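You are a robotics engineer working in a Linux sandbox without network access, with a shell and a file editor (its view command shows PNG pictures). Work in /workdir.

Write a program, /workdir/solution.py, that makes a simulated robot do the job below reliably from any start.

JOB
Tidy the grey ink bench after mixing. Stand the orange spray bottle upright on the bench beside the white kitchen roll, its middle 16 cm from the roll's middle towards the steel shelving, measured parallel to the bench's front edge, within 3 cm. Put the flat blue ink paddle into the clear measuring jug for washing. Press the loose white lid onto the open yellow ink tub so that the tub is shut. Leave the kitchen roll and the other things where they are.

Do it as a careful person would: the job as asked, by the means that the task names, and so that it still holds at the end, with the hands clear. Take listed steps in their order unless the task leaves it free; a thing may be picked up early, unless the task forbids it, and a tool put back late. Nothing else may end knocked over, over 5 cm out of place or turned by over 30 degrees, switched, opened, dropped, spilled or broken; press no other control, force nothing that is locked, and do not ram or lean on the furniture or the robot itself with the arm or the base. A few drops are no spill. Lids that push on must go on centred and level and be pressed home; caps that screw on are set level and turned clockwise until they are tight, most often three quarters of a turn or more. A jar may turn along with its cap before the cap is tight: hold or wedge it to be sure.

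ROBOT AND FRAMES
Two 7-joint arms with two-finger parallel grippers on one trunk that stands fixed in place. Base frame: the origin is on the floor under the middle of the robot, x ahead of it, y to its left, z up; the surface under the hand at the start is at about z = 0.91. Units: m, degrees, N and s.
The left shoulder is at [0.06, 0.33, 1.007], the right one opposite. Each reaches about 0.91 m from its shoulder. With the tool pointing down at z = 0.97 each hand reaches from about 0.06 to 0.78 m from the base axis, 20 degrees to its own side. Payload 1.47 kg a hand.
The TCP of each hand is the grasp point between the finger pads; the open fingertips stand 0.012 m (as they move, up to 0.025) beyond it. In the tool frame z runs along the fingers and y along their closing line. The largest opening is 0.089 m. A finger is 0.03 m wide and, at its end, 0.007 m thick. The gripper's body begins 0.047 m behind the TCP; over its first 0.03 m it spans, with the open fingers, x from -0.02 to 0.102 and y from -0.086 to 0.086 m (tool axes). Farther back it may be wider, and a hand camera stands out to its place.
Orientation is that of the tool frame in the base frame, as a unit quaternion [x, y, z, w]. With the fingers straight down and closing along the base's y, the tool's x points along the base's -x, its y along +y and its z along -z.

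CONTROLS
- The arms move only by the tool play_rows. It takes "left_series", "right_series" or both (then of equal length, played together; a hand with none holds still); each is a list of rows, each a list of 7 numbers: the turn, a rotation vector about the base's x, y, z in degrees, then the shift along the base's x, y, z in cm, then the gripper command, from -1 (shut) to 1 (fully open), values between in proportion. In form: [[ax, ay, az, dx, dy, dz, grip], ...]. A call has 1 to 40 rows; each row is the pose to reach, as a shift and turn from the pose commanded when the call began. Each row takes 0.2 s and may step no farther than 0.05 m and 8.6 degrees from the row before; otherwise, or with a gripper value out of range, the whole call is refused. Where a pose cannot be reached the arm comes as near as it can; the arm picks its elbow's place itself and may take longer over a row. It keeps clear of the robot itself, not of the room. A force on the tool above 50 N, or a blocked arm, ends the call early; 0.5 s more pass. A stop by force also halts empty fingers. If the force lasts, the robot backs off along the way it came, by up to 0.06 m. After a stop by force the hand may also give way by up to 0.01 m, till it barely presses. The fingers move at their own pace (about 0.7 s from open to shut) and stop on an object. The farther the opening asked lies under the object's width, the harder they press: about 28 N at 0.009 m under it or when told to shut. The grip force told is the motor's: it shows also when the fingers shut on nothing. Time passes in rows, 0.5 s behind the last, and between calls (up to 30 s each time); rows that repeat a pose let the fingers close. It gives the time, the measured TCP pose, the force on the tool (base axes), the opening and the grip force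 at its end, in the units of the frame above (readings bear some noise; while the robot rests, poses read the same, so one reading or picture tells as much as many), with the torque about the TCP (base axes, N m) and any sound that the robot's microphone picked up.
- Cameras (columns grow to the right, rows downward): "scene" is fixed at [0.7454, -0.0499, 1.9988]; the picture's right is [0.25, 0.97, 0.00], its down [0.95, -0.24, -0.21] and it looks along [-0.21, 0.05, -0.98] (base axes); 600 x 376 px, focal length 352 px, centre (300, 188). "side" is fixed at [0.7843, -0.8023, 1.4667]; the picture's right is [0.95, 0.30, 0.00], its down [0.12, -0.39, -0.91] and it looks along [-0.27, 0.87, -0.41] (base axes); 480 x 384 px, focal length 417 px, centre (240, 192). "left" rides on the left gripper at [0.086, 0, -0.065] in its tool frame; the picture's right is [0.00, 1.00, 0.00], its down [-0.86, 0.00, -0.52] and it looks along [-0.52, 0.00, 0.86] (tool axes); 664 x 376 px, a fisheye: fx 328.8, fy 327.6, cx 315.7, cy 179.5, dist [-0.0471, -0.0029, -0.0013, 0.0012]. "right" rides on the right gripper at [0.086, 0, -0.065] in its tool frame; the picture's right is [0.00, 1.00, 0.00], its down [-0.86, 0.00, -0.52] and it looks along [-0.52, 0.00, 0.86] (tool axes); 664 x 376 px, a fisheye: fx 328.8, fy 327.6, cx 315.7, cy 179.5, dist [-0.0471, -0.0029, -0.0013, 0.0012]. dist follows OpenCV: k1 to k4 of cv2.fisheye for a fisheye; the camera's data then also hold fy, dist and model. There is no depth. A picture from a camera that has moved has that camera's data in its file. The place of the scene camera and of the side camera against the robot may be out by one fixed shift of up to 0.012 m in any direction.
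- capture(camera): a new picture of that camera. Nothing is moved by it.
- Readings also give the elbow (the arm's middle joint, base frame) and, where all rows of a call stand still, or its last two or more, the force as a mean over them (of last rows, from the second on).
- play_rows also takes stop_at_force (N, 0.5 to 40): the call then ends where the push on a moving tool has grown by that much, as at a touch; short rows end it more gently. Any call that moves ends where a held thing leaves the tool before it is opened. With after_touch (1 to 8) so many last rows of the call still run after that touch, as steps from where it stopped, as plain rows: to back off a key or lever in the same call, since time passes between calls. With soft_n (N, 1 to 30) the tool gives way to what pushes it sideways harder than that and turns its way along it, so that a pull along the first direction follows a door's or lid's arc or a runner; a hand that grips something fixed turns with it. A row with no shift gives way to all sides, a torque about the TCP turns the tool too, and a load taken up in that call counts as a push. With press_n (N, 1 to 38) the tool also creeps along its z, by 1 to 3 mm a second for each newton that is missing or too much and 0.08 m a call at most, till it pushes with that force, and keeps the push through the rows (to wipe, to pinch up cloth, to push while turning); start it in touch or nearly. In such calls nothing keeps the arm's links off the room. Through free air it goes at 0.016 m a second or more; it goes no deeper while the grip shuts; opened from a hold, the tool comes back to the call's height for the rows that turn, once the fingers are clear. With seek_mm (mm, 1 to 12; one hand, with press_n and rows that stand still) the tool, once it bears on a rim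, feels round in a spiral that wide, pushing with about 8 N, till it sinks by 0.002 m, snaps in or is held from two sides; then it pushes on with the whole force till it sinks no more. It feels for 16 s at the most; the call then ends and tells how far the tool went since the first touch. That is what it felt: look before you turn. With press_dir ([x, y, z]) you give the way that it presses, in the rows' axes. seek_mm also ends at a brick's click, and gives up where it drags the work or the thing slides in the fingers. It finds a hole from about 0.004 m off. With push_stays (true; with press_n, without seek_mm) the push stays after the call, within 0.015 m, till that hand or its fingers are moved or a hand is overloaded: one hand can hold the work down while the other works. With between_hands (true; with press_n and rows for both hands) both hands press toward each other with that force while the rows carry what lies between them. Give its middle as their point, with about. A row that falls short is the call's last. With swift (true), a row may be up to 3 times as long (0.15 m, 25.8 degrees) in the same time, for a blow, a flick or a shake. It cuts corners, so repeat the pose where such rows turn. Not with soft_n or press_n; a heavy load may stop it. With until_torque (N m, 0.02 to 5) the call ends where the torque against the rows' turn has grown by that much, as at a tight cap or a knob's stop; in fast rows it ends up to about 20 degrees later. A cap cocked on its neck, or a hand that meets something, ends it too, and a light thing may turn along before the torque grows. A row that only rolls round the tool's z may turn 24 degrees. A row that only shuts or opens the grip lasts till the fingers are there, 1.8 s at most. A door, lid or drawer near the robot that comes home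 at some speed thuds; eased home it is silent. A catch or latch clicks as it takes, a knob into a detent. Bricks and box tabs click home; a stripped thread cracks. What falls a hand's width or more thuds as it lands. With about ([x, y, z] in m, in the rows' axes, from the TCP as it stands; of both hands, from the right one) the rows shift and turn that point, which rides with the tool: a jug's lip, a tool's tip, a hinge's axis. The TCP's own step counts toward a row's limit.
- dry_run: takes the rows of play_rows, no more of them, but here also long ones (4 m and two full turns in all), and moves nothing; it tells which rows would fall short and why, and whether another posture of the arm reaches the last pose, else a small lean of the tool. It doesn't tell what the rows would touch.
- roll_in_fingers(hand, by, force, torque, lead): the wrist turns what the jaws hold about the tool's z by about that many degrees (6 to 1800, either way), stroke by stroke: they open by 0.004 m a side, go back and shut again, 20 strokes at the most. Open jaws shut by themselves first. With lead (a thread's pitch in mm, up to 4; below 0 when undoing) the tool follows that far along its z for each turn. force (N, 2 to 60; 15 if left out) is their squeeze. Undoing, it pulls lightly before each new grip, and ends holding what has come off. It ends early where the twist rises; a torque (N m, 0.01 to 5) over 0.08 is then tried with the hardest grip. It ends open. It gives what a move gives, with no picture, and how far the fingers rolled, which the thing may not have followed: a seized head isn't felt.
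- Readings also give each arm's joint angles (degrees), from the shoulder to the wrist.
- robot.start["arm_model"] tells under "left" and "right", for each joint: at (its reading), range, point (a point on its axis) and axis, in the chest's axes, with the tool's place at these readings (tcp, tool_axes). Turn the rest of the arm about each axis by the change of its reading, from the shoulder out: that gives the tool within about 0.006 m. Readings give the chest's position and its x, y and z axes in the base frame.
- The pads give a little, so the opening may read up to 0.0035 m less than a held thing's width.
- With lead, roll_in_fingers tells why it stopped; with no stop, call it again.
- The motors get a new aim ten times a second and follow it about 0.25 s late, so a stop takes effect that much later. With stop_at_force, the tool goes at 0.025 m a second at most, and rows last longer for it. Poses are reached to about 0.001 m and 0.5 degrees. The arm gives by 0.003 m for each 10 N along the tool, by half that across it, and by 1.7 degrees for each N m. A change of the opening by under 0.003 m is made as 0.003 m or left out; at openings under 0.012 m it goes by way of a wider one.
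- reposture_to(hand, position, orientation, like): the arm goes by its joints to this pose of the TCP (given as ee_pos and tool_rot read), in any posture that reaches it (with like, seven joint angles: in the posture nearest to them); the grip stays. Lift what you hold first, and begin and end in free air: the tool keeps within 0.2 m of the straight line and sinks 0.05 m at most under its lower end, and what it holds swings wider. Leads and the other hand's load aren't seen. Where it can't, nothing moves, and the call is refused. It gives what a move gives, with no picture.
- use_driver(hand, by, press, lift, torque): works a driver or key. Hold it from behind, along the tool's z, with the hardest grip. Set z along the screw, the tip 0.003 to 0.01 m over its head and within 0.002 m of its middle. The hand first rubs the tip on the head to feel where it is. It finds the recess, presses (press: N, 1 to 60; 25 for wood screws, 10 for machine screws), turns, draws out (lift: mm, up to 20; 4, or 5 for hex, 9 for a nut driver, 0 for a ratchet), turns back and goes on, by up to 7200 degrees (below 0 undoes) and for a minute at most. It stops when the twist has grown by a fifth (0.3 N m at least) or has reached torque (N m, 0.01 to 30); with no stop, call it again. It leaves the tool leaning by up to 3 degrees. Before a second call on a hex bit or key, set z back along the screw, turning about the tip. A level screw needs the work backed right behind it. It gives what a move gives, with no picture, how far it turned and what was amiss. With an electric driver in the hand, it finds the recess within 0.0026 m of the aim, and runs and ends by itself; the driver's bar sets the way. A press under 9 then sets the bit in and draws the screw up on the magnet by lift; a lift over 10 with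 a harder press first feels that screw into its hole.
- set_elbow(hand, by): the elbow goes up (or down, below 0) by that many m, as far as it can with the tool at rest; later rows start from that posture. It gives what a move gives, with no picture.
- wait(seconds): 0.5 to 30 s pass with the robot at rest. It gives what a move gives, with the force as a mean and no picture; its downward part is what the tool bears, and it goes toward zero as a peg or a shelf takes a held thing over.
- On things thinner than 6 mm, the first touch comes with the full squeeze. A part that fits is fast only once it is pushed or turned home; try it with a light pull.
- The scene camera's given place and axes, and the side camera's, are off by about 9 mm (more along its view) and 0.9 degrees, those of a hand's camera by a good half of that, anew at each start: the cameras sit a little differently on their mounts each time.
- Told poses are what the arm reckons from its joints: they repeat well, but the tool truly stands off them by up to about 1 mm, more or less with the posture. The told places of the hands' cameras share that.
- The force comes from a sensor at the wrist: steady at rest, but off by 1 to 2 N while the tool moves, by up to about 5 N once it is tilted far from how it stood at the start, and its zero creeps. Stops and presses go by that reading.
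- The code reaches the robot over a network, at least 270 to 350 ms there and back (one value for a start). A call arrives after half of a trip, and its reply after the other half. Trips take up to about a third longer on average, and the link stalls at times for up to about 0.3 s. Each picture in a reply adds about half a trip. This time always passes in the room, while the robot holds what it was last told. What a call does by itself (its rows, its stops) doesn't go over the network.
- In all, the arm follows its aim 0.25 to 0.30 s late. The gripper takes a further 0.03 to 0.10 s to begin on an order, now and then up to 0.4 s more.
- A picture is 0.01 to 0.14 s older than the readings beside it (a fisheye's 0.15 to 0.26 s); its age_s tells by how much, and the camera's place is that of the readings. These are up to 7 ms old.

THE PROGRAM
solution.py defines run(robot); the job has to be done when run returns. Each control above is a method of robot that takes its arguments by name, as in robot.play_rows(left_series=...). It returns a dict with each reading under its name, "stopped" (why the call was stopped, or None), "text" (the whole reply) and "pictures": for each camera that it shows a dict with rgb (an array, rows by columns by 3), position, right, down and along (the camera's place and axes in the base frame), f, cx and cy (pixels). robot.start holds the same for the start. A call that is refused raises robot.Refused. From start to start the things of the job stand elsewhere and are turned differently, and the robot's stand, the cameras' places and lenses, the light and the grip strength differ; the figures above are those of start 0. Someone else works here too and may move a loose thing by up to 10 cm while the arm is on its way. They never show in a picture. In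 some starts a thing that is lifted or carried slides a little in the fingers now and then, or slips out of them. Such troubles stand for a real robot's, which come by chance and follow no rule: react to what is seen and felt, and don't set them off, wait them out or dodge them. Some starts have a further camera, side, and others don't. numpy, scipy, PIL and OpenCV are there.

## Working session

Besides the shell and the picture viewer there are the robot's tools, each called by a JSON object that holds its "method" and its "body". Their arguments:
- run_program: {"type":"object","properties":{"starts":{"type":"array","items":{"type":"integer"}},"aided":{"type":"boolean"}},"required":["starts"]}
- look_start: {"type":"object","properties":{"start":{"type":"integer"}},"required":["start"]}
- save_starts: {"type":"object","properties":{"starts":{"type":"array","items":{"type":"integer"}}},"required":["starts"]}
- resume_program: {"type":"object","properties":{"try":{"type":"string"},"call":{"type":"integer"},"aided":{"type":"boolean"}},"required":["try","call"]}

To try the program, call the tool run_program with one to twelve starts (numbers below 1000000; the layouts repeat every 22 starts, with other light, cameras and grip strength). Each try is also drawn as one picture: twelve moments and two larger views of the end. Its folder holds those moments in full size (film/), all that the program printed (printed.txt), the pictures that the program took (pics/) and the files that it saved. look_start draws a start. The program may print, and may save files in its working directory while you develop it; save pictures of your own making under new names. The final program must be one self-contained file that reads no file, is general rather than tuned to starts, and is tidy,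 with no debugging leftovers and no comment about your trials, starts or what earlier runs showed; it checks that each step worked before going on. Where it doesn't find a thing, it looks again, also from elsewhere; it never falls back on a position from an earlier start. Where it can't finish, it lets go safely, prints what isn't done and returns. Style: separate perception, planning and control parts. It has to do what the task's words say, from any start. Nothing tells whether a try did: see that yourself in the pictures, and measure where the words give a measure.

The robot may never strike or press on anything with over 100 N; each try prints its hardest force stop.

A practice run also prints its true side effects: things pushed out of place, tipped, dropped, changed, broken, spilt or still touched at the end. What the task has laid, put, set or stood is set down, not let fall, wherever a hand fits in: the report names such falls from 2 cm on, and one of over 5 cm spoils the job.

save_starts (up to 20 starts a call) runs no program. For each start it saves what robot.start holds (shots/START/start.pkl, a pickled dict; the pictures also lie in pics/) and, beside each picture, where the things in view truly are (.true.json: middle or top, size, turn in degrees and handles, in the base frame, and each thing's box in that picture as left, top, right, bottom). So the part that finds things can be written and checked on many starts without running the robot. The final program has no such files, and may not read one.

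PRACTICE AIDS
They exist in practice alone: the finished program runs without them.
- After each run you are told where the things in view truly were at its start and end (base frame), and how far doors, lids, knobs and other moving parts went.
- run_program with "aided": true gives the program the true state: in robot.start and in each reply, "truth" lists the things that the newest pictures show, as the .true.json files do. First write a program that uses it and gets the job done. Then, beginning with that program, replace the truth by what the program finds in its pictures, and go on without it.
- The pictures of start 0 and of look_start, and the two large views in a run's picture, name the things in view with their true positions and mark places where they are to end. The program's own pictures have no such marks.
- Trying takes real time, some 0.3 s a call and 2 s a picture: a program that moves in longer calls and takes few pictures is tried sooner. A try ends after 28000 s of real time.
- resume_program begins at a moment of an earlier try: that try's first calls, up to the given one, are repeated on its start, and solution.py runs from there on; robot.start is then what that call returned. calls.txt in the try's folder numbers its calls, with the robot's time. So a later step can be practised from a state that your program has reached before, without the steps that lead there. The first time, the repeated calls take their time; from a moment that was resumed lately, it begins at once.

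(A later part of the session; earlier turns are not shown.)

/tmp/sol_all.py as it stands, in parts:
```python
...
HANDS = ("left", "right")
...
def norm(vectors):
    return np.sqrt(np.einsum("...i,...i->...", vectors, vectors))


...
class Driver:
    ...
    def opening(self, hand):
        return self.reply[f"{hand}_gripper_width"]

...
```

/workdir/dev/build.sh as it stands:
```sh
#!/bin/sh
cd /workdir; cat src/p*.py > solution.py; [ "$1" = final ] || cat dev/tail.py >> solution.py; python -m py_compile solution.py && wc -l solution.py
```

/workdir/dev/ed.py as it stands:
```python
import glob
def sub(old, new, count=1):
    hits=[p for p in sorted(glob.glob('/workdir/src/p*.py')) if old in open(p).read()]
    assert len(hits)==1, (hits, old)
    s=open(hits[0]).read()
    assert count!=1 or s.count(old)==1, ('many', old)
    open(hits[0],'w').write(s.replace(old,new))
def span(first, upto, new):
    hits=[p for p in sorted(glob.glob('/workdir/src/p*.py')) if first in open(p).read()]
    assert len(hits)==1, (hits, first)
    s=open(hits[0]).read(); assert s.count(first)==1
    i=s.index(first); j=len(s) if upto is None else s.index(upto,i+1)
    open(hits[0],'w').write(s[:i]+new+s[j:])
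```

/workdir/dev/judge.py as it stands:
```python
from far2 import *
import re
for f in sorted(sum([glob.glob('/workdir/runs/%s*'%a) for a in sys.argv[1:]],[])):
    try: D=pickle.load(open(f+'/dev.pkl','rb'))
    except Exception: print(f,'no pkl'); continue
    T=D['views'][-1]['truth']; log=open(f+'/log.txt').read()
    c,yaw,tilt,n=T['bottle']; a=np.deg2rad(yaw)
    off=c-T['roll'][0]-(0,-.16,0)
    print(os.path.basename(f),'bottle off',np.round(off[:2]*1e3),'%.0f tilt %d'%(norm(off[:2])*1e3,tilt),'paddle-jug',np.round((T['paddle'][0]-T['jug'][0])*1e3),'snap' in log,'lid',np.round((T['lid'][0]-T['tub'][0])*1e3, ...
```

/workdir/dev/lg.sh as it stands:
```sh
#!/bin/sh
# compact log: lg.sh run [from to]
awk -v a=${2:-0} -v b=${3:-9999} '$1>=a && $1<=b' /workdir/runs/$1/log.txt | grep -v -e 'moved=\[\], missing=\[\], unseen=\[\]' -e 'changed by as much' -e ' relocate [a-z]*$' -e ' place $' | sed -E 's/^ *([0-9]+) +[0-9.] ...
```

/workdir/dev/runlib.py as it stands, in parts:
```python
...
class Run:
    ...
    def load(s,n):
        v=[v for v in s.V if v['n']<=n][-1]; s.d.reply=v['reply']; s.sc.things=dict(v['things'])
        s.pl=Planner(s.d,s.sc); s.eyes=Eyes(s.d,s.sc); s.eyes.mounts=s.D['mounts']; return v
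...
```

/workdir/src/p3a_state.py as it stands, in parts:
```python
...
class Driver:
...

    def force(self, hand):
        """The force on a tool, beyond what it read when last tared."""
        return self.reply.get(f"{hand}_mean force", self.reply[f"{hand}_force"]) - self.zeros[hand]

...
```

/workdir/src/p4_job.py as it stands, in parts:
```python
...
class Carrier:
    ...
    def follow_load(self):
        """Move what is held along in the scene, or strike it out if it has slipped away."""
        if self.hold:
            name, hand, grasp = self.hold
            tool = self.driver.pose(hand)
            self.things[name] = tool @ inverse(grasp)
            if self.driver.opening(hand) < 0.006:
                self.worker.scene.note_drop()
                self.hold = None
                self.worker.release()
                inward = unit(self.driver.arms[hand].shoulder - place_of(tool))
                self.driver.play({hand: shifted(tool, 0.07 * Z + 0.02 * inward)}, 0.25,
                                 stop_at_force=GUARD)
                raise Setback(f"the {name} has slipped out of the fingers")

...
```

```bash
cd /workdir/dev && python judge.py 035 && python slides.py 034; grep -l BUG ../runs/03[45]*/log.txt; grep -h -e 'joints off' -e '   !' ../runs/035*/log.txt | grep -v -e snap -e 'changed by as much' | cut -c1-170; for r in 67 71 79 81; do echo $r; sh lg.sh 035_start$r | grep -A3 'held thing left' | grep -e find -e '!' | cut -c1-120; done
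```

```text
035_start65 bottle off [ 3. -1.] 3 tilt 0 paddle-jug [25.  2. 39.] True lid [ 0.  0. 52.]
035_start67 bottle off [-3. -4.] 5 tilt 0 paddle-jug [-25.   7.  38.] True lid [ 0.  0. 52.]
035_start68 bottle off [-2. -7.] 7 tilt 0 paddle-jug [18. 18. 39.] True lid [ 0.  0. 52.]
035_start69 bottle off [ 7. -0.] 7 tilt 0 paddle-jug [21. 12. 39.] True lid [ 0.  0. 52.]
035_start71 bottle off [8. 0.] 8 tilt 0 paddle-jug [22. 13. 39.] True lid [ 0.  0. 52.]
035_start73 bottle off [ 3. -6.] 7 tilt 0 paddle-jug [-24.  13.  38.] True lid [ 0.  0. 52.]
035_start77 bottle off [ 5. -2.] 5 tilt 0 paddle-jug [-20.  18.  38.] True lid [ 0.  0. 52.]
035_start78 bottle off [ 0. -4.] 4 tilt 0 paddle-jug [24. -6. 39.] True lid [ 0.  0. 52.]
035_start79 bottle off [ 5. -0.] 5 tilt 0 paddle-jug [-6. 26. 38.] True lid [ 0.  0. 52.]
035_start80 bottle off [ 7. -2.] 7 tilt 0 paddle-jug [-26.   8.  38.] True lid [ 0.  0. 52.]
035_start81 bottle off [ 6. -0.] 6 tilt 0 paddle-jug [ -4. -26.  39.] True lid [ 0.  0. 52.]
035_start82 bottle off [7. 1.] 7 tilt 0 paddle-jug [-23.  13.  38.] True lid [ 0.  0. 52.]
034_start62 @82 bottle +4(x85 z-4 t-22 w79.4)* +8(x84 z-3 t-18 w79.4) +12(x83 z-5 t-17 w79.4) +17(x84 z-7 t-19 w79.4) lower-el90 +23(x84 z-7 t-18 w79.4)
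034_start70 @30 bottle +4(x70 z-8 t16 w79.7)* +8(x63 z-13 t51 w79.7)* +11(x63 z-14 t51 w79.7) +16(x64 z-13 t51 w79.7) lower-el-5 +22(x63 z-15 t51 w79.7)
034_start70 @109 bottle +4(x84 z0 t-14 w79.0) +8(x82 z-5 t5 w79.0)* +11(x82 z-5 t5 w79.0) +15(x83 z-5 t5 w79.0) +19(x82 z-6 t5 w79.0) +29(x81 z-7 t4 w79.0) lower-el-5 +35(x82 z-7 t3 w79.0)
034_start70 @168 bottle +4(x84 z-4 t-18 w79.7)* +8(x83 z-7 t-11 w79.7) +12(x83 z-8 t-7 w79.7) +24(x82 z-9 t-4 w79.7) lower-el-5 +30(x80 z-9 t-2 w79.7)
034_start76 @30 bottle +4(x84 z-1 t35 w78.9) +8(x85 z1 t35 w78.9) +12(x85 z-0 t35 w78.9) +17(x84 z-4 t38 w78.9) lower-el-5 +22(x84 z-19 t38 w78.9)*
035_start67 @107 bottle +4(x83 z-7 t-5 w79.2)* +8(x83 z-7 t-4 w79.2) +12(x83 z-5 t-3 w79.2) +17(x83 z-7 t-5 w79.2) lower-el-5 +23(x83 z-5 t-4 w79.2)
035_start68 @125 paddle +4(x-100 z19 t17 w22.1)* +8(x-103 z22 t16 w22.1) +12(x-102 z21 t16 w22.1) +17(x-101 z20 t17 w22.1) lower-el-63
035_start71 @84 bottle +4(x84 z1 t-32 w79.2) +8(x84 z-1 t-32 w79.2) +12(x85 z1 t-32 w79.2) +22(x94 z1 t-32 w78.8)* lower-el90 +28(x98 z2 t-34 w78.8)
035_start73 @126 paddle +4(x-107 z26 t20 w21.9) +8(x-105 z28 t19 w21.9) +12(x-111 z19 t22 w21.9)* +17(x-109 z18 t23 w21.9) lower-el-63
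035_start77 @125 paddle +4(x-106 z27 t21 w21.8) +8(x-115 z26 t34 w22.6)* +11(x-115 z26 t34 w22.6) +15(x-113 z28 t33 w22.6) +19(x-113 z28 t34 w22.6) +24(x-115 z25 t35 w22.6) lower-el-63
035_start78 @77 bottle +4(x85 z-1 t-15 w79.2) +8(x84 z-2 t-17 w79.2) +12(x84 z-3 t-17 w79.2) +17(x86 z2 t-14 w79.2) lower-el90 +22(x94 z4 t-13 w78.8)*
035_start79 @30 OUT+1 row 6 +4(x83 z-56 t25 w13.6)*
035_start81 @77 OUT+1 row 5 +4(x101 z-43 t-37 w31.7)* OUT+5 row 7
 31  113.9      ! play_rows {'stopped': 'stopped in row 5 (left hand): the held thing left the tool; the commanded pose is now the measured one'}
227  531.4      ! play_rows {'stopped': 'stopped in row 7 (right hand): the held thing left the tool; the commanded pose is now the measured one'}
138  348.2      ! play_rows {'stopped': 'stopped in row 6 (right hand): the held thing left the tool; the commanded pose is now the measured one'}
167  419.9      ! play_rows {'stopped': 'stopped in row 5 (right hand): the held thing left the tool; the commanded pose is now the measured one'}
 31  110.5      ! play_rows {'stopped': 'stopped in row 6 (left hand): the held thing left the tool; the commanded pose is now the measured one'}
 68  189.4      ! play_rows {'stopped': 'stopped in row 5 (left hand): the held thing left the tool; the commanded pose is now the measured one'}
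230  537.9       ! play_rows {'stopped': 'stopped in row 4 (left hand): the held thing left the tool; the commanded pose is now the measured one'}
 78  211.2      ! play_rows {'stopped': 'stopped in row 5 (left hand): the held thing left the tool; the commanded pose is now the measured one'}
 82  213.4      ! play_rows {'stopped': 'stopped in row 7 (left hand): the held thing left the tool; the commanded pose is now the measured one'}
 82  218.3      joints off by 12 left [40, -6, -44, 131, 37, 25, -64] [42, -12, -47, 136, 43, 20, -76]
159  378.9      ! play_rows {'stopped': 'stopped in row 5 (left hand): the held thing left the tool; the commanded pose is now the measured one'}
193  429.3      ! play_rows {'stopped': 'stopped in row 4 (left hand): the held thing left the tool; the commanded pose is now the measured one'}
67
31     ! play_rows {'stopped': 'stopped in row 5 (left hand): the held thing left the tool
37 find bottle err[2.1,2.6,0.2] 
227     ! play_rows {'stopped': 'stopped in row 7 (right hand): the held thing left the tool
233 find paddle err[-0.3,0.2,-0.5] 
71
138     ! play_rows {'stopped': 'stopped in row 6 (right hand): the held thing left the tool
144 find paddle err[0.2,-1.3,-0.5] 
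167     ! play_rows {'stopped': 'stopped in row 5 (right hand): the held thing left the tool
173 find paddle err[0.5,-1.4,-0.5] 
79
31     ! play_rows {'stopped': 'stopped in row 6 (left hand): the held thing left the tool
68     ! play_rows {'stopped': 'stopped in row 5 (left hand): the held thing left the tool
74 find bottle err[2.0,0.6,0.2] 
230      ! play_rows {'stopped': 'stopped in row 4 (left hand): the held thing left the tool
81
78     ! play_rows {'stopped': 'stopped in row 5 (left hand): the held thing left the tool
82     ! play_rows {'stopped': 'stopped in row 7 (left hand): the held thing left the tool
88 find bottle err[-2.8,-0.3,-0.8] 
159     ! play_rows {'stopped': 'stopped in row 5 (left hand): the held thing left the tool
165 find paddle err[-0.6,0.9,-0.5] 
```

View /workdir/runs/035_start79/film.png

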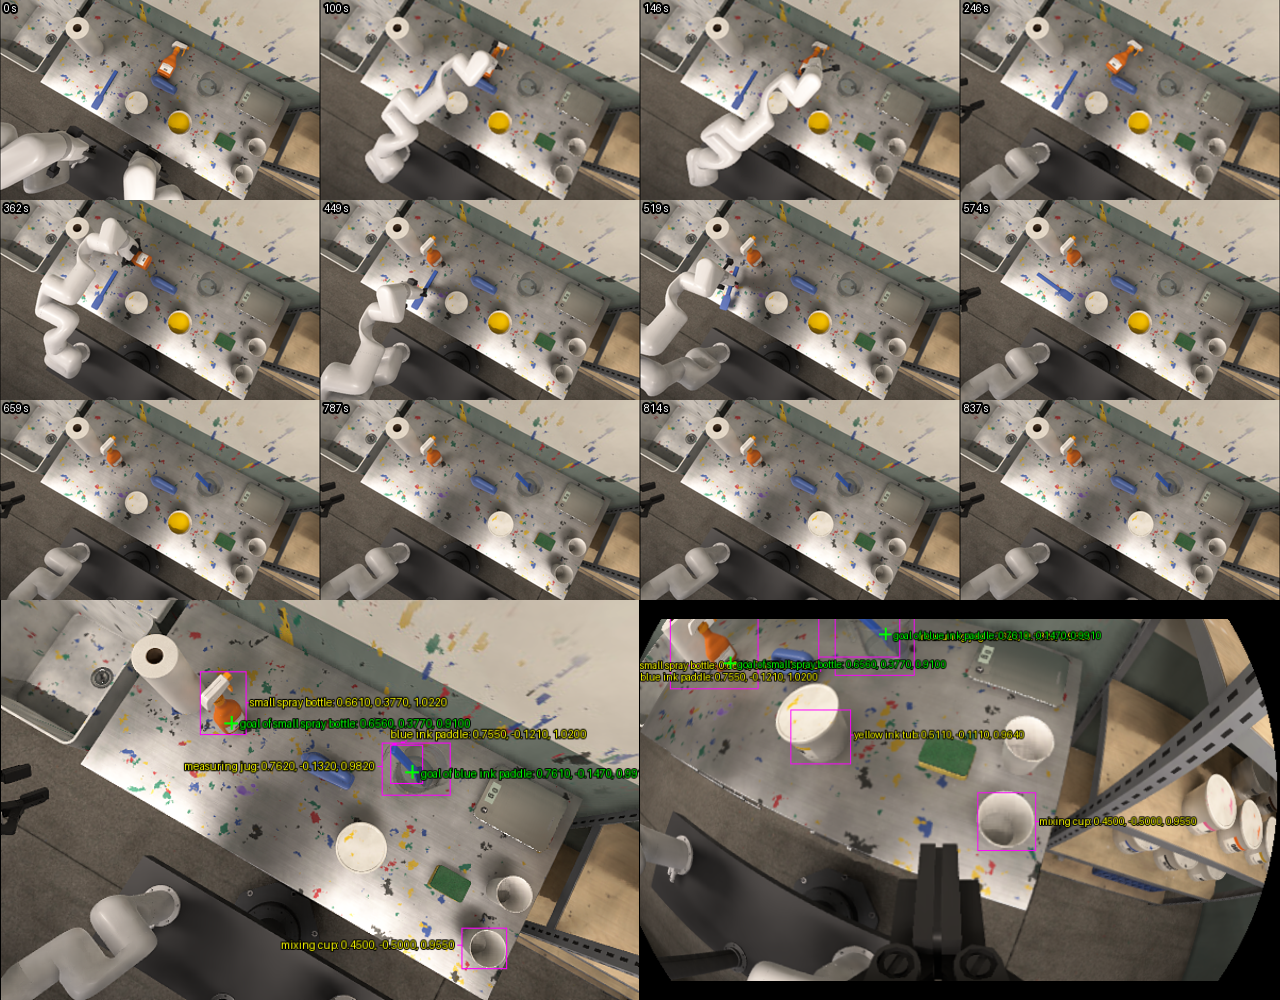

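```bash
cd /workdir/dev && sh lg.sh 035_start81 70 100; echo; sh lg.sh 035_start79 28 60; echo; sh lg.sh 035_start71 84 125; echo;  sh lg.sh 035_start77 120 160
```

```text
72  m bottle True 0.97 (.675 .308 .942) yaw153 el-5 err[-3.4,-1.2,0.2] 
74  m bottle True 1.0 (.675 .308 .942) yaw153 el-5 err[-3.5,-1.4,0.2] 
76  m bottle True 0.58 (.676 .306 .942) yaw153 el-5 err[-2.3,-4.0,0.2] 
77  grip left .0792 
78     ! play_rows {'stopped': 'stopped in row 5 (left hand): the held thing left the tool
81 seen bottle (.101 .000 -.043) tilt-37.4 cam-1 was (.087 .001 -.000) tilt-30.3 cam-1 cert 0.89 err[-4.7,-4.5,7.8] w.0317 tt 95 
81 place LOOSE
82     ! play_rows {'stopped': 'stopped in row 7 (left hand): the held thing left the tool
82     joints off by 12 left [40,-6,-44,131,37,25,-64] [42,-12,-47,136,43,20,-76]
82  place SETBACK a move was cut short: stopped in row 7 (left hand): the held thing left the tool
88 find bottle err[-2.8,-0.3,-0.8] 
94  m bottle True 0.96 (.693 .306 .942) yaw155 el-5 err[-2.2,-0.6,-0.8] 
99 pick bottle
99  plan left c7.6 (.085 .000 .003) tilt-35.0 cam-1 

29  m bottle True 0.96 (.705 .098 .942) yaw1 el-5 err[-0.3,0.3,0.2] 
30  grip left .0791 
31     ! play_rows {'stopped': 'stopped in row 6 (left hand): the held thing left the tool
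34 seen bottle (.083 -.006 -.056) tilt25.0 cam+1 was (.085 .001 -.000) tilt25.4 cam+1 cert 0.9 err[-0.8,-2.2,-1.9] w.0136 tt 94 
34 place LOOSE
36  place SETBACK the bottle has slipped out of the fingers
41 find bottle err[2.0,1.2,-0.8] 
47  m bottle True 0.94 (.705 .093 .942) yaw2 el-5 err[-0.1,1.1,-0.8] 
52 pick bottle
52  plan left c29.3 (.085 .000 .000) tilt25.0 cam+1 
58  m bottle True 0.88 (.705 .092 .942) yaw3 el-5 err[0.1,-0.1,-0.8] 
60  m bottle True 0.99 (.705 .092 .942) yaw3 el-5 err[0.1,-0.3,-0.8] 

84  grip left .0792 
88 seen bottle (.084 .000 .001) tilt-31.9 cam-1 was (.086 -.001 .002) tilt-34.8 cam-1 cert 1.0 err[4.3,-2.1,-3.0] w.0792 tt 95 
92  seen bottle (.084 .000 -.001) tilt-31.5 cam-1 was (.084 .000 .001) tilt-31.9 cam-1 cert 0.9 err[3.9,-4.4,-3.0] w.0792 tt 71 
96  seen bottle (.085 .001 .001) tilt-32.2 cam-1 was (.084 .000 -.001) tilt-31.5 cam-1 cert 0.99 err[-5.0,-0.6,-1.6] w.0792 tt 64 
101  review Review(moved=[],missing=[],unseen=[roll]) {pad: 0.96,bru: 1.0,tub: 0.86,rol: None,lid: 0.78,jug: 0.42} 
103   review Review(moved=[],missing=[],unseen=[roll]) {rol: None} 
105   m roll True 0.86 (.577 .489 .910) yaw0 el0 err[-0.1,1.2,0.0] 
106  seen bottle (.094 .002 .001) tilt-31.9 cam-1 was (.085 .001 .001) tilt-32.2 cam-1 cert 0.78 err[-2.0,2.3,3.1] w.0788 tt 3 
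106  lower (.575 .329 .910) yaw-120 el90
109   touch True dz 3.3 F[ 0.2 -0.4 -3.8] [17,2,3,123,-67,65,-65] 
112   seen bottle (.098 .002 .002) tilt-33.7 cam-1 was (.094 .002 .001) tilt-31.9 cam-1 cert 0.82 err[-3.3,0.5,-0.7] w.0788 tt 2 
117  review Review(moved=[bottle],missing=[],unseen=[]) {bot: 0.93} 
121  m bottle True 0.77 (.578 .331 .910) yaw-115 el90 err[-1.3,-0.2,0.5] 

120  m paddle True 1.0 (.363 .202 .915) yaw83 el0 err[0.5,0.1,-0.5] 
122  m paddle True 1.0 (.364 .202 .915) yaw83 el0 err[1.5,-0.2,-0.5] 
124  m paddle True 1.0 (.364 .202 .915) yaw83 el0 err[1.4,0.0,-0.5] 
125  grip right .0218 
129 seen paddle (-.106 .002 .027) tilt21.1 cam+1 was (-.107 -.001 .025) tilt20.3 cam+1 cert 0.81 err[0.5,-2.0,-3.6] w.0218 tt 0 
133  seen paddle (-.115 .005 .026) tilt33.8 cam+1 was (-.106 .002 .027) tilt21.1 cam+1 cert 0.99 err[0.5,0.6,-1.0] w.0226 tt 41 
133  place SETBACK the paddle has shifted in the fingers
136 seen paddle (-.115 .005 .026) tilt33.8 cam+1 was (-.115 .005 .026) tilt33.8 cam+1 cert 0.99 err[0.6,0.7,-1.1] w.0226 tt 41 
140  seen paddle (-.113 .005 .028) tilt32.7 cam+1 was (-.115 .005 .026) tilt33.8 cam+1 cert 0.66 err[0.6,-0.3,-0.1] w.0226 tt 66 
144  seen paddle (-.113 .003 .028) tilt34.2 cam+1 was (-.113 .005 .028) tilt32.7 cam+1 cert 0.99 err[0.5,-0.8,-0.9] w.0226 tt 105 
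149  seen paddle (-.115 .003 .025) tilt35.0 cam+1 was (-.113 .003 .028) tilt34.2 cam+1 cert 0.55 err[1.3,-1.1,-1.3] w.0226 tt 116 
149  lower (.825 -.190 1.028) yaw-45 el-63
152   touch False dz -3.0 F[-0.4 -4.9  2. ] [33,33,-4,78,-88,65,-74] 
```

```bash
cd /workdir/dev && cat > dist.py <<'E'
from far2 import *
import re
for f in sorted(glob.glob('/workdir/runs/0*_start*/dev.pkl')):
    d=os.path.dirname(f)
    try: D=pickle.load(open(f,'rb'))
    except Exception: continue
    V=D['views']; L=open(d+'/log.txt').read()
    grips=[int(m) for m in re.findall(r'(?m)^ *(\d+) +[\d.]+ +(?:grip -> \w+ 0.0[2-8]|deliver|press ->|carry)',L)]
    for a,b in zip(V,V[1:]):
        for k in b['truth']:
            if k in a['truth']:
                ta,tb=a['truth'][k],b['truth'][k]; mv=tb[0]-ta[0]
                if norm(mv)>0.015 and abs(mv[2])<0.004:
                    held=k in('bottle','paddle','lid') and (any(ta[3]<=g<=tb[3] for g in grips) or min(a['reply'][h+'_gripper_width'] for h in HANDS)<0.082 and any(0<ta[3]-g<40 for g in grips))
                    if held: continue
                    dd=[min(norm(np.array(v['reply'][h+'_ee_pos'])-ta[0]) for h in HANDS) for v in(a,b)]
                    print(os.path.basename(d),k,'calls %d-%d'%(ta[3],tb[3]),'by',np.round(mv[:2]*100,1),'yaw %d->%d'%(ta[1],tb[1]),'hand dist %.2f %.2f'%tuple(dd))
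E
python dist.py; grep -h -E 'moved=\[[^]]*jug|missing=\[[^]]*jug|unseen=\[[^]]*jug' ../runs/0[23]*/log.txt | wc -l;  grep -E 'moved=\[[^]]*jug' ../runs/0[23]*/log.txt | cut -c1-200
```

```text
015_start9 brush calls 73-75 by [-6.6 -1.5] yaw 89->131 hand dist 0.15 0.70
015_start9 brush calls 227-236 by [ 1.6 -1.8] yaw 131->127 hand dist 0.12 0.21
022_start16 paddle calls 214-216 by [0.3 7.9] yaw 63->60 hand dist 0.16 0.14
031_start50 brush calls 34-36 by [-13.3  -5.6] yaw 89->-180 hand dist 0.12 0.62
032_start50 brush calls 35-37 by [13.5  7.2] yaw -180->89 hand dist 0.04 0.16
033_start70 roll calls 127-130 by [3.7 2.2] yaw 90->96 hand dist 0.21 0.16
034_start62 paddle calls 125-127 by [ 1.8 -7.9] yaw -81->-81 hand dist 0.09 0.06
034_start64 paddle calls 120-122 by [1.2 5.1] yaw 90->91 hand dist 0.15 0.13
035_start67 paddle calls 197-199 by [-0.4 -9.3] yaw 90->90 hand dist 0.15 0.13
035_start79 paddle calls 186-188 by [-3.5  6.4] yaw -179->-166 hand dist 0.09 0.06
14
```

```bash
cd /workdir/dev && python - <<'E'
from ed import *
sub('''    def force(self, hand):''','''    def is_empty(self, hand):
        """Whether a hand that was told to hold something has lost it."""
        return self.opening(hand) < 0.006 or "left the tool" in (self.reply["stopped"] or "")

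    def force(self, hand):''')
sub('''            if self.driver.opening(hand) < 0.006:
''','''            if self.driver.is_empty(hand):
''')
E
sh build.sh; python unused.py; cat ../src/p2c_lid.py
```

```text
2552 solution.py
once: []
undefined: set()


# ----- The lid is wider than a gripper opens, so both hands clamp it between them -----

CLAMP_OPENING = 0.045     # half open, the two fingers of a hand cradle the lid's edge
CLAMP_RADIUS = 0.0748     # from the lid's middle to a TCP when its fingers touch
WIDE = 0.086              # the same where the hands come and go
CLAMP_HEIGHT = fingertip_reach(CLAMP_OPENING) + 0.0012
CARRY_HEIGHT = TUB_HEIGHT + 0.018
LOOK_HEIGHT = TUB_HEIGHT + 0.09    # from here the hands' cameras see the rim past the lid
HOOK_TILT = 7 * DEG
SLIDE_COST = 5.0


def clamp_pose(hand, lids, radius=CLAMP_RADIUS):
    """A hand's pose at the edge of lids whose x axes point to the left hand."""
    outward = SIDE[hand] * X
    return lids @ pose(radius * outward + CLAMP_HEIGHT * Z, axes_from(-Z, outward))


def hooked(tubs, way, beyond, depth, tilt):
    """Lids tilted down to the left hand (way 1) or to the right one (way -1), with their
    low edge that far beyond and below the rim of tubs."""
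    edge = way * TUB_RADIUS * X
    low = edge + way * beyond * X + (TUB_HEIGHT - depth) * Z
    return tubs @ pose(low, about(Y, way * tilt)) @ pose(-edge)


def finger_poses(places):
    """Tool poses that point straight down with shut fingertips on a place, variously turned."""
    return pose(places + fingertip_reach(0) * Z,
                about(Z, np.arange(0, 360, 30) * DEG) @ axes_from(-Z, X))


class Clamp(NamedTuple):
    """Where the lid is taken up and where the tub stands, both turned as the hands are."""
    lid: np.ndarray
    tub: np.ndarray


class Lidding:
    """Plans how the lid gets onto the tub, if need be after being slid to a freer place."""

    def __init__(self, planner):
        self.planner, self.scene = planner, planner.scene

    def legs(self, hand, lids, tubs=None):
        """One hand's way down to the lid and up, and then across to the tub and away."""
        beside, aloft = clamp_pose(hand, lids, WIDE), at_height(lids, CARRY_HEIGHT)
        below = ("tub",) if raised(lids) else ()
        stages = [(line(shifted(beside, 0.09 * Z), beside, 3), below),
                  (clamp_pose(hand, line(lids, aloft, 3)), below)]
        if tubs is not None:
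            across = line(aloft, at_height(tubs, CARRY_HEIGHT), 6)
            tilted = np.stack([hooked(tubs, way, 0, 0, HOOK_TILT) for way in (1, 0, -1)], -3)
            away = line(at_height(tubs, LID_SEAT), at_height(tubs, LOOK_HEIGHT))
            stages += [(clamp_pose(hand, np.concatenate([across, tilted], -3)), ("tub",)),
                       (clamp_pose(hand, away, WIDE), ("tub",))]
        return [Leg(paths, CLAMP_OPENING, ("lid", *skip), low=True, alone=True)
                for paths, skip in stages]

    def costs(self, lids, tubs=None, starts=None):
        """Costs of alternative clamps, for the arms in these postures or in their usual ones."""
        total, bodies = 0, []
        for hand in HANDS:
            legs = self.legs(hand, lids, tubs)
            joints = starts[hand] if starts else self.planner.postures(hand, legs[0].paths[:, 0])
            whole = legs[0]._replace(paths=np.concatenate([leg.paths for leg in legs], 1))
            postures = self.planner.arms[hand].follow(joints, whole.paths)[0]
            bodies.append(self.planner.body(hand, postures, whole))
            total = total + 4 * np.exp(-self.planner.margin(hand, postures) / (8 * DEG))
            for leg in legs:
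                joints, cost = self.planner.rate(hand, joints, leg)
                total = total + cost / 4
        (left, sizes), (right, _) = bodies
        links = slice(-len(LINK_BALLS), None)
        apart = [norm(arm[:, :, links, None] - other[:, :, None]) - sizes[links, None] - sizes
                 for arm, other in ((left, right), (right, left))]
        total += crowding(np.min(apart, (0, 2, 3, 4)), 0.012)
        return np.where(total < BLOCKED / 4, total, BLOCKED)

    def free_headings(self, places, height=0.0):
        """For places on the bench, all ways of turning the clamp that leave the hands free."""
        poses = pose(places[:, None], about(Z, np.arange(-15, 196, 15) * DEG)).reshape(-1, 4, 4)
        free = [self.planner.plausible(hand, clamp_pose(hand, shifted(poses, height * Z), WIDE),
                                       CLAMP_OPENING, ("lid",)) for hand in HANDS]
        return poses[free[0] & free[1]]

    def slides(self):
        """Places to which the lid can be slid in a straight line."""
        here = place_of(self.scene.things["lid"])
        places = grid(around(here, 0.21), 0.02, here[2]).reshape(-1, 3)
        room = room_for("lid", line(pose(here), pose(places), 12), self.scene).min(1)
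        least = min(0.01, room_for("lid", pose(here), self.scene))
        return places[(room >= least) & (self.scene.inset(places) > LID_RADIUS - 0.015)]

    def ranked(self, lids, starts=None):
        """The best few clamps that begin at one of these poses, each after its cost."""
        tubs = self.free_headings(place_of(self.scene.things["tub"])[None], TUB_HEIGHT)
        lids = lids[self.planner.random.permutation(len(lids))[:600]]
        if not len(lids):
            return []
        slid = norm(place_of(lids - self.scene.things["lid"]))
        overhang = np.maximum(LID_RADIUS + 0.02 - self.scene.inset(place_of(lids)), 0)
        sliding = 12 * slid + 60 * overhang
        lids = options(lids, self.costs(lids, starts=starts) + sliding).best(40)
        turned = 1 - lids.poses[:, :3, 0] @ tubs[:, :3, 0].T
        first, last = np.nonzero(turned < 0.8)
        if not len(first):
            return []
        clamps = Clamp(lids.poses[first], tubs[last])
        carried = line(*(at_height(end, CARRY_HEIGHT) for end in clamps), 8)
        costs = (lids.costs[first] + self.costs(*clamps, starts) + 2 * turned[first, last]
                 + crowding(room_for("lid", carried, self.scene, ("tub",)).min(1), 0.005))
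        return [(costs[i], Clamp(clamps.lid[i], clamps.tub[i]))
                for i in np.argsort(costs)[:10] if costs[i] < BLOCKED]

    def best_clamp(self, lids):
        """The cost of the best clamp to which both hands find their way, and that clamp."""
        for cost, clamp in self.ranked(lids):
            with suppress(Setback):
                for hand in HANDS:
                    self.way_to_clamp(hand, clamp)
                return cost, clamp
        return BLOCKED, None

    def clamp(self):
        """The best clamp; its lid may lie elsewhere than the lid does now."""
        lid = self.scene.things["lid"]
        cost, clamp = self.best_clamp(self.free_headings(place_of(lid)[None]))
        if cost > 2 * SLIDE_COST and not raised(lid):
            other_cost, other = self.best_clamp(self.free_headings(self.slides()))
            if other_cost + SLIDE_COST < cost:
                return other
        if cost >= BLOCKED:
            raise Setback("the hands cannot get round the lid")
        return clamp

    def onward(self):
        """The clamp that brings the lid from the hands to the tub."""
        starts = {hand: self.planner.state.joints(hand) for hand in HANDS}
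        clamps = self.ranked(self.scene.things["lid"][None], starts)
        if not clamps:
            raise Setback("the hands cannot take the lid to the tub")
        return clamps[0][1]

    def way_to_clamp(self, hand, clamp):
        above = shifted(clamp_pose(hand, clamp.lid, WIDE), 0.09 * Z)
        stance = self.planner.stance(hand)._replace(opening=CLAMP_OPENING)
        return self.planner.route(hand, above, then=self.legs(hand, *clamp), tries=320,
                                  stance=stance).path

    def best_finger(self, start, end):
        """The hand, and its tool poses, for pushing down on the lid from start to end."""
        choices = []
        for hand in HANDS:
            tools = finger_poses(start)
            joints = self.planner.postures(hand, tools)
            leg = self.finger_leg(tools, end - start)._replace(alone=True)
            choices.append((hand, options(tools).best(4, self.planner.rate(hand, joints, leg)[1])))
        hand, tools = min(choices, key=lambda choice: choice[1].costs.min(initial=BLOCKED))
        if not len(tools.poses):
            raise Setback("no hand can push down on the lid")
        return hand, tools.poses

    def finger_leg(self, tools, slide):
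        ends = shifted(tools, slide)
        stages = (shifted(tools, 0.05 * Z), tools, ends, shifted(ends, 0.05 * Z))
        paths = np.concatenate([line(*stage, 3) for stage in zip(stages, stages[1:])], 1)
        return Leg(paths, 0.0, ("lid", "tub") if raised(tools) else ("lid",), low=True)

    def way_to_finger(self, hand, tools, slide):
        leg = self.finger_leg(tools, slide)
        return self.planner.route(hand, shifted(tools, 0.05 * Z), then=[leg]).path
```

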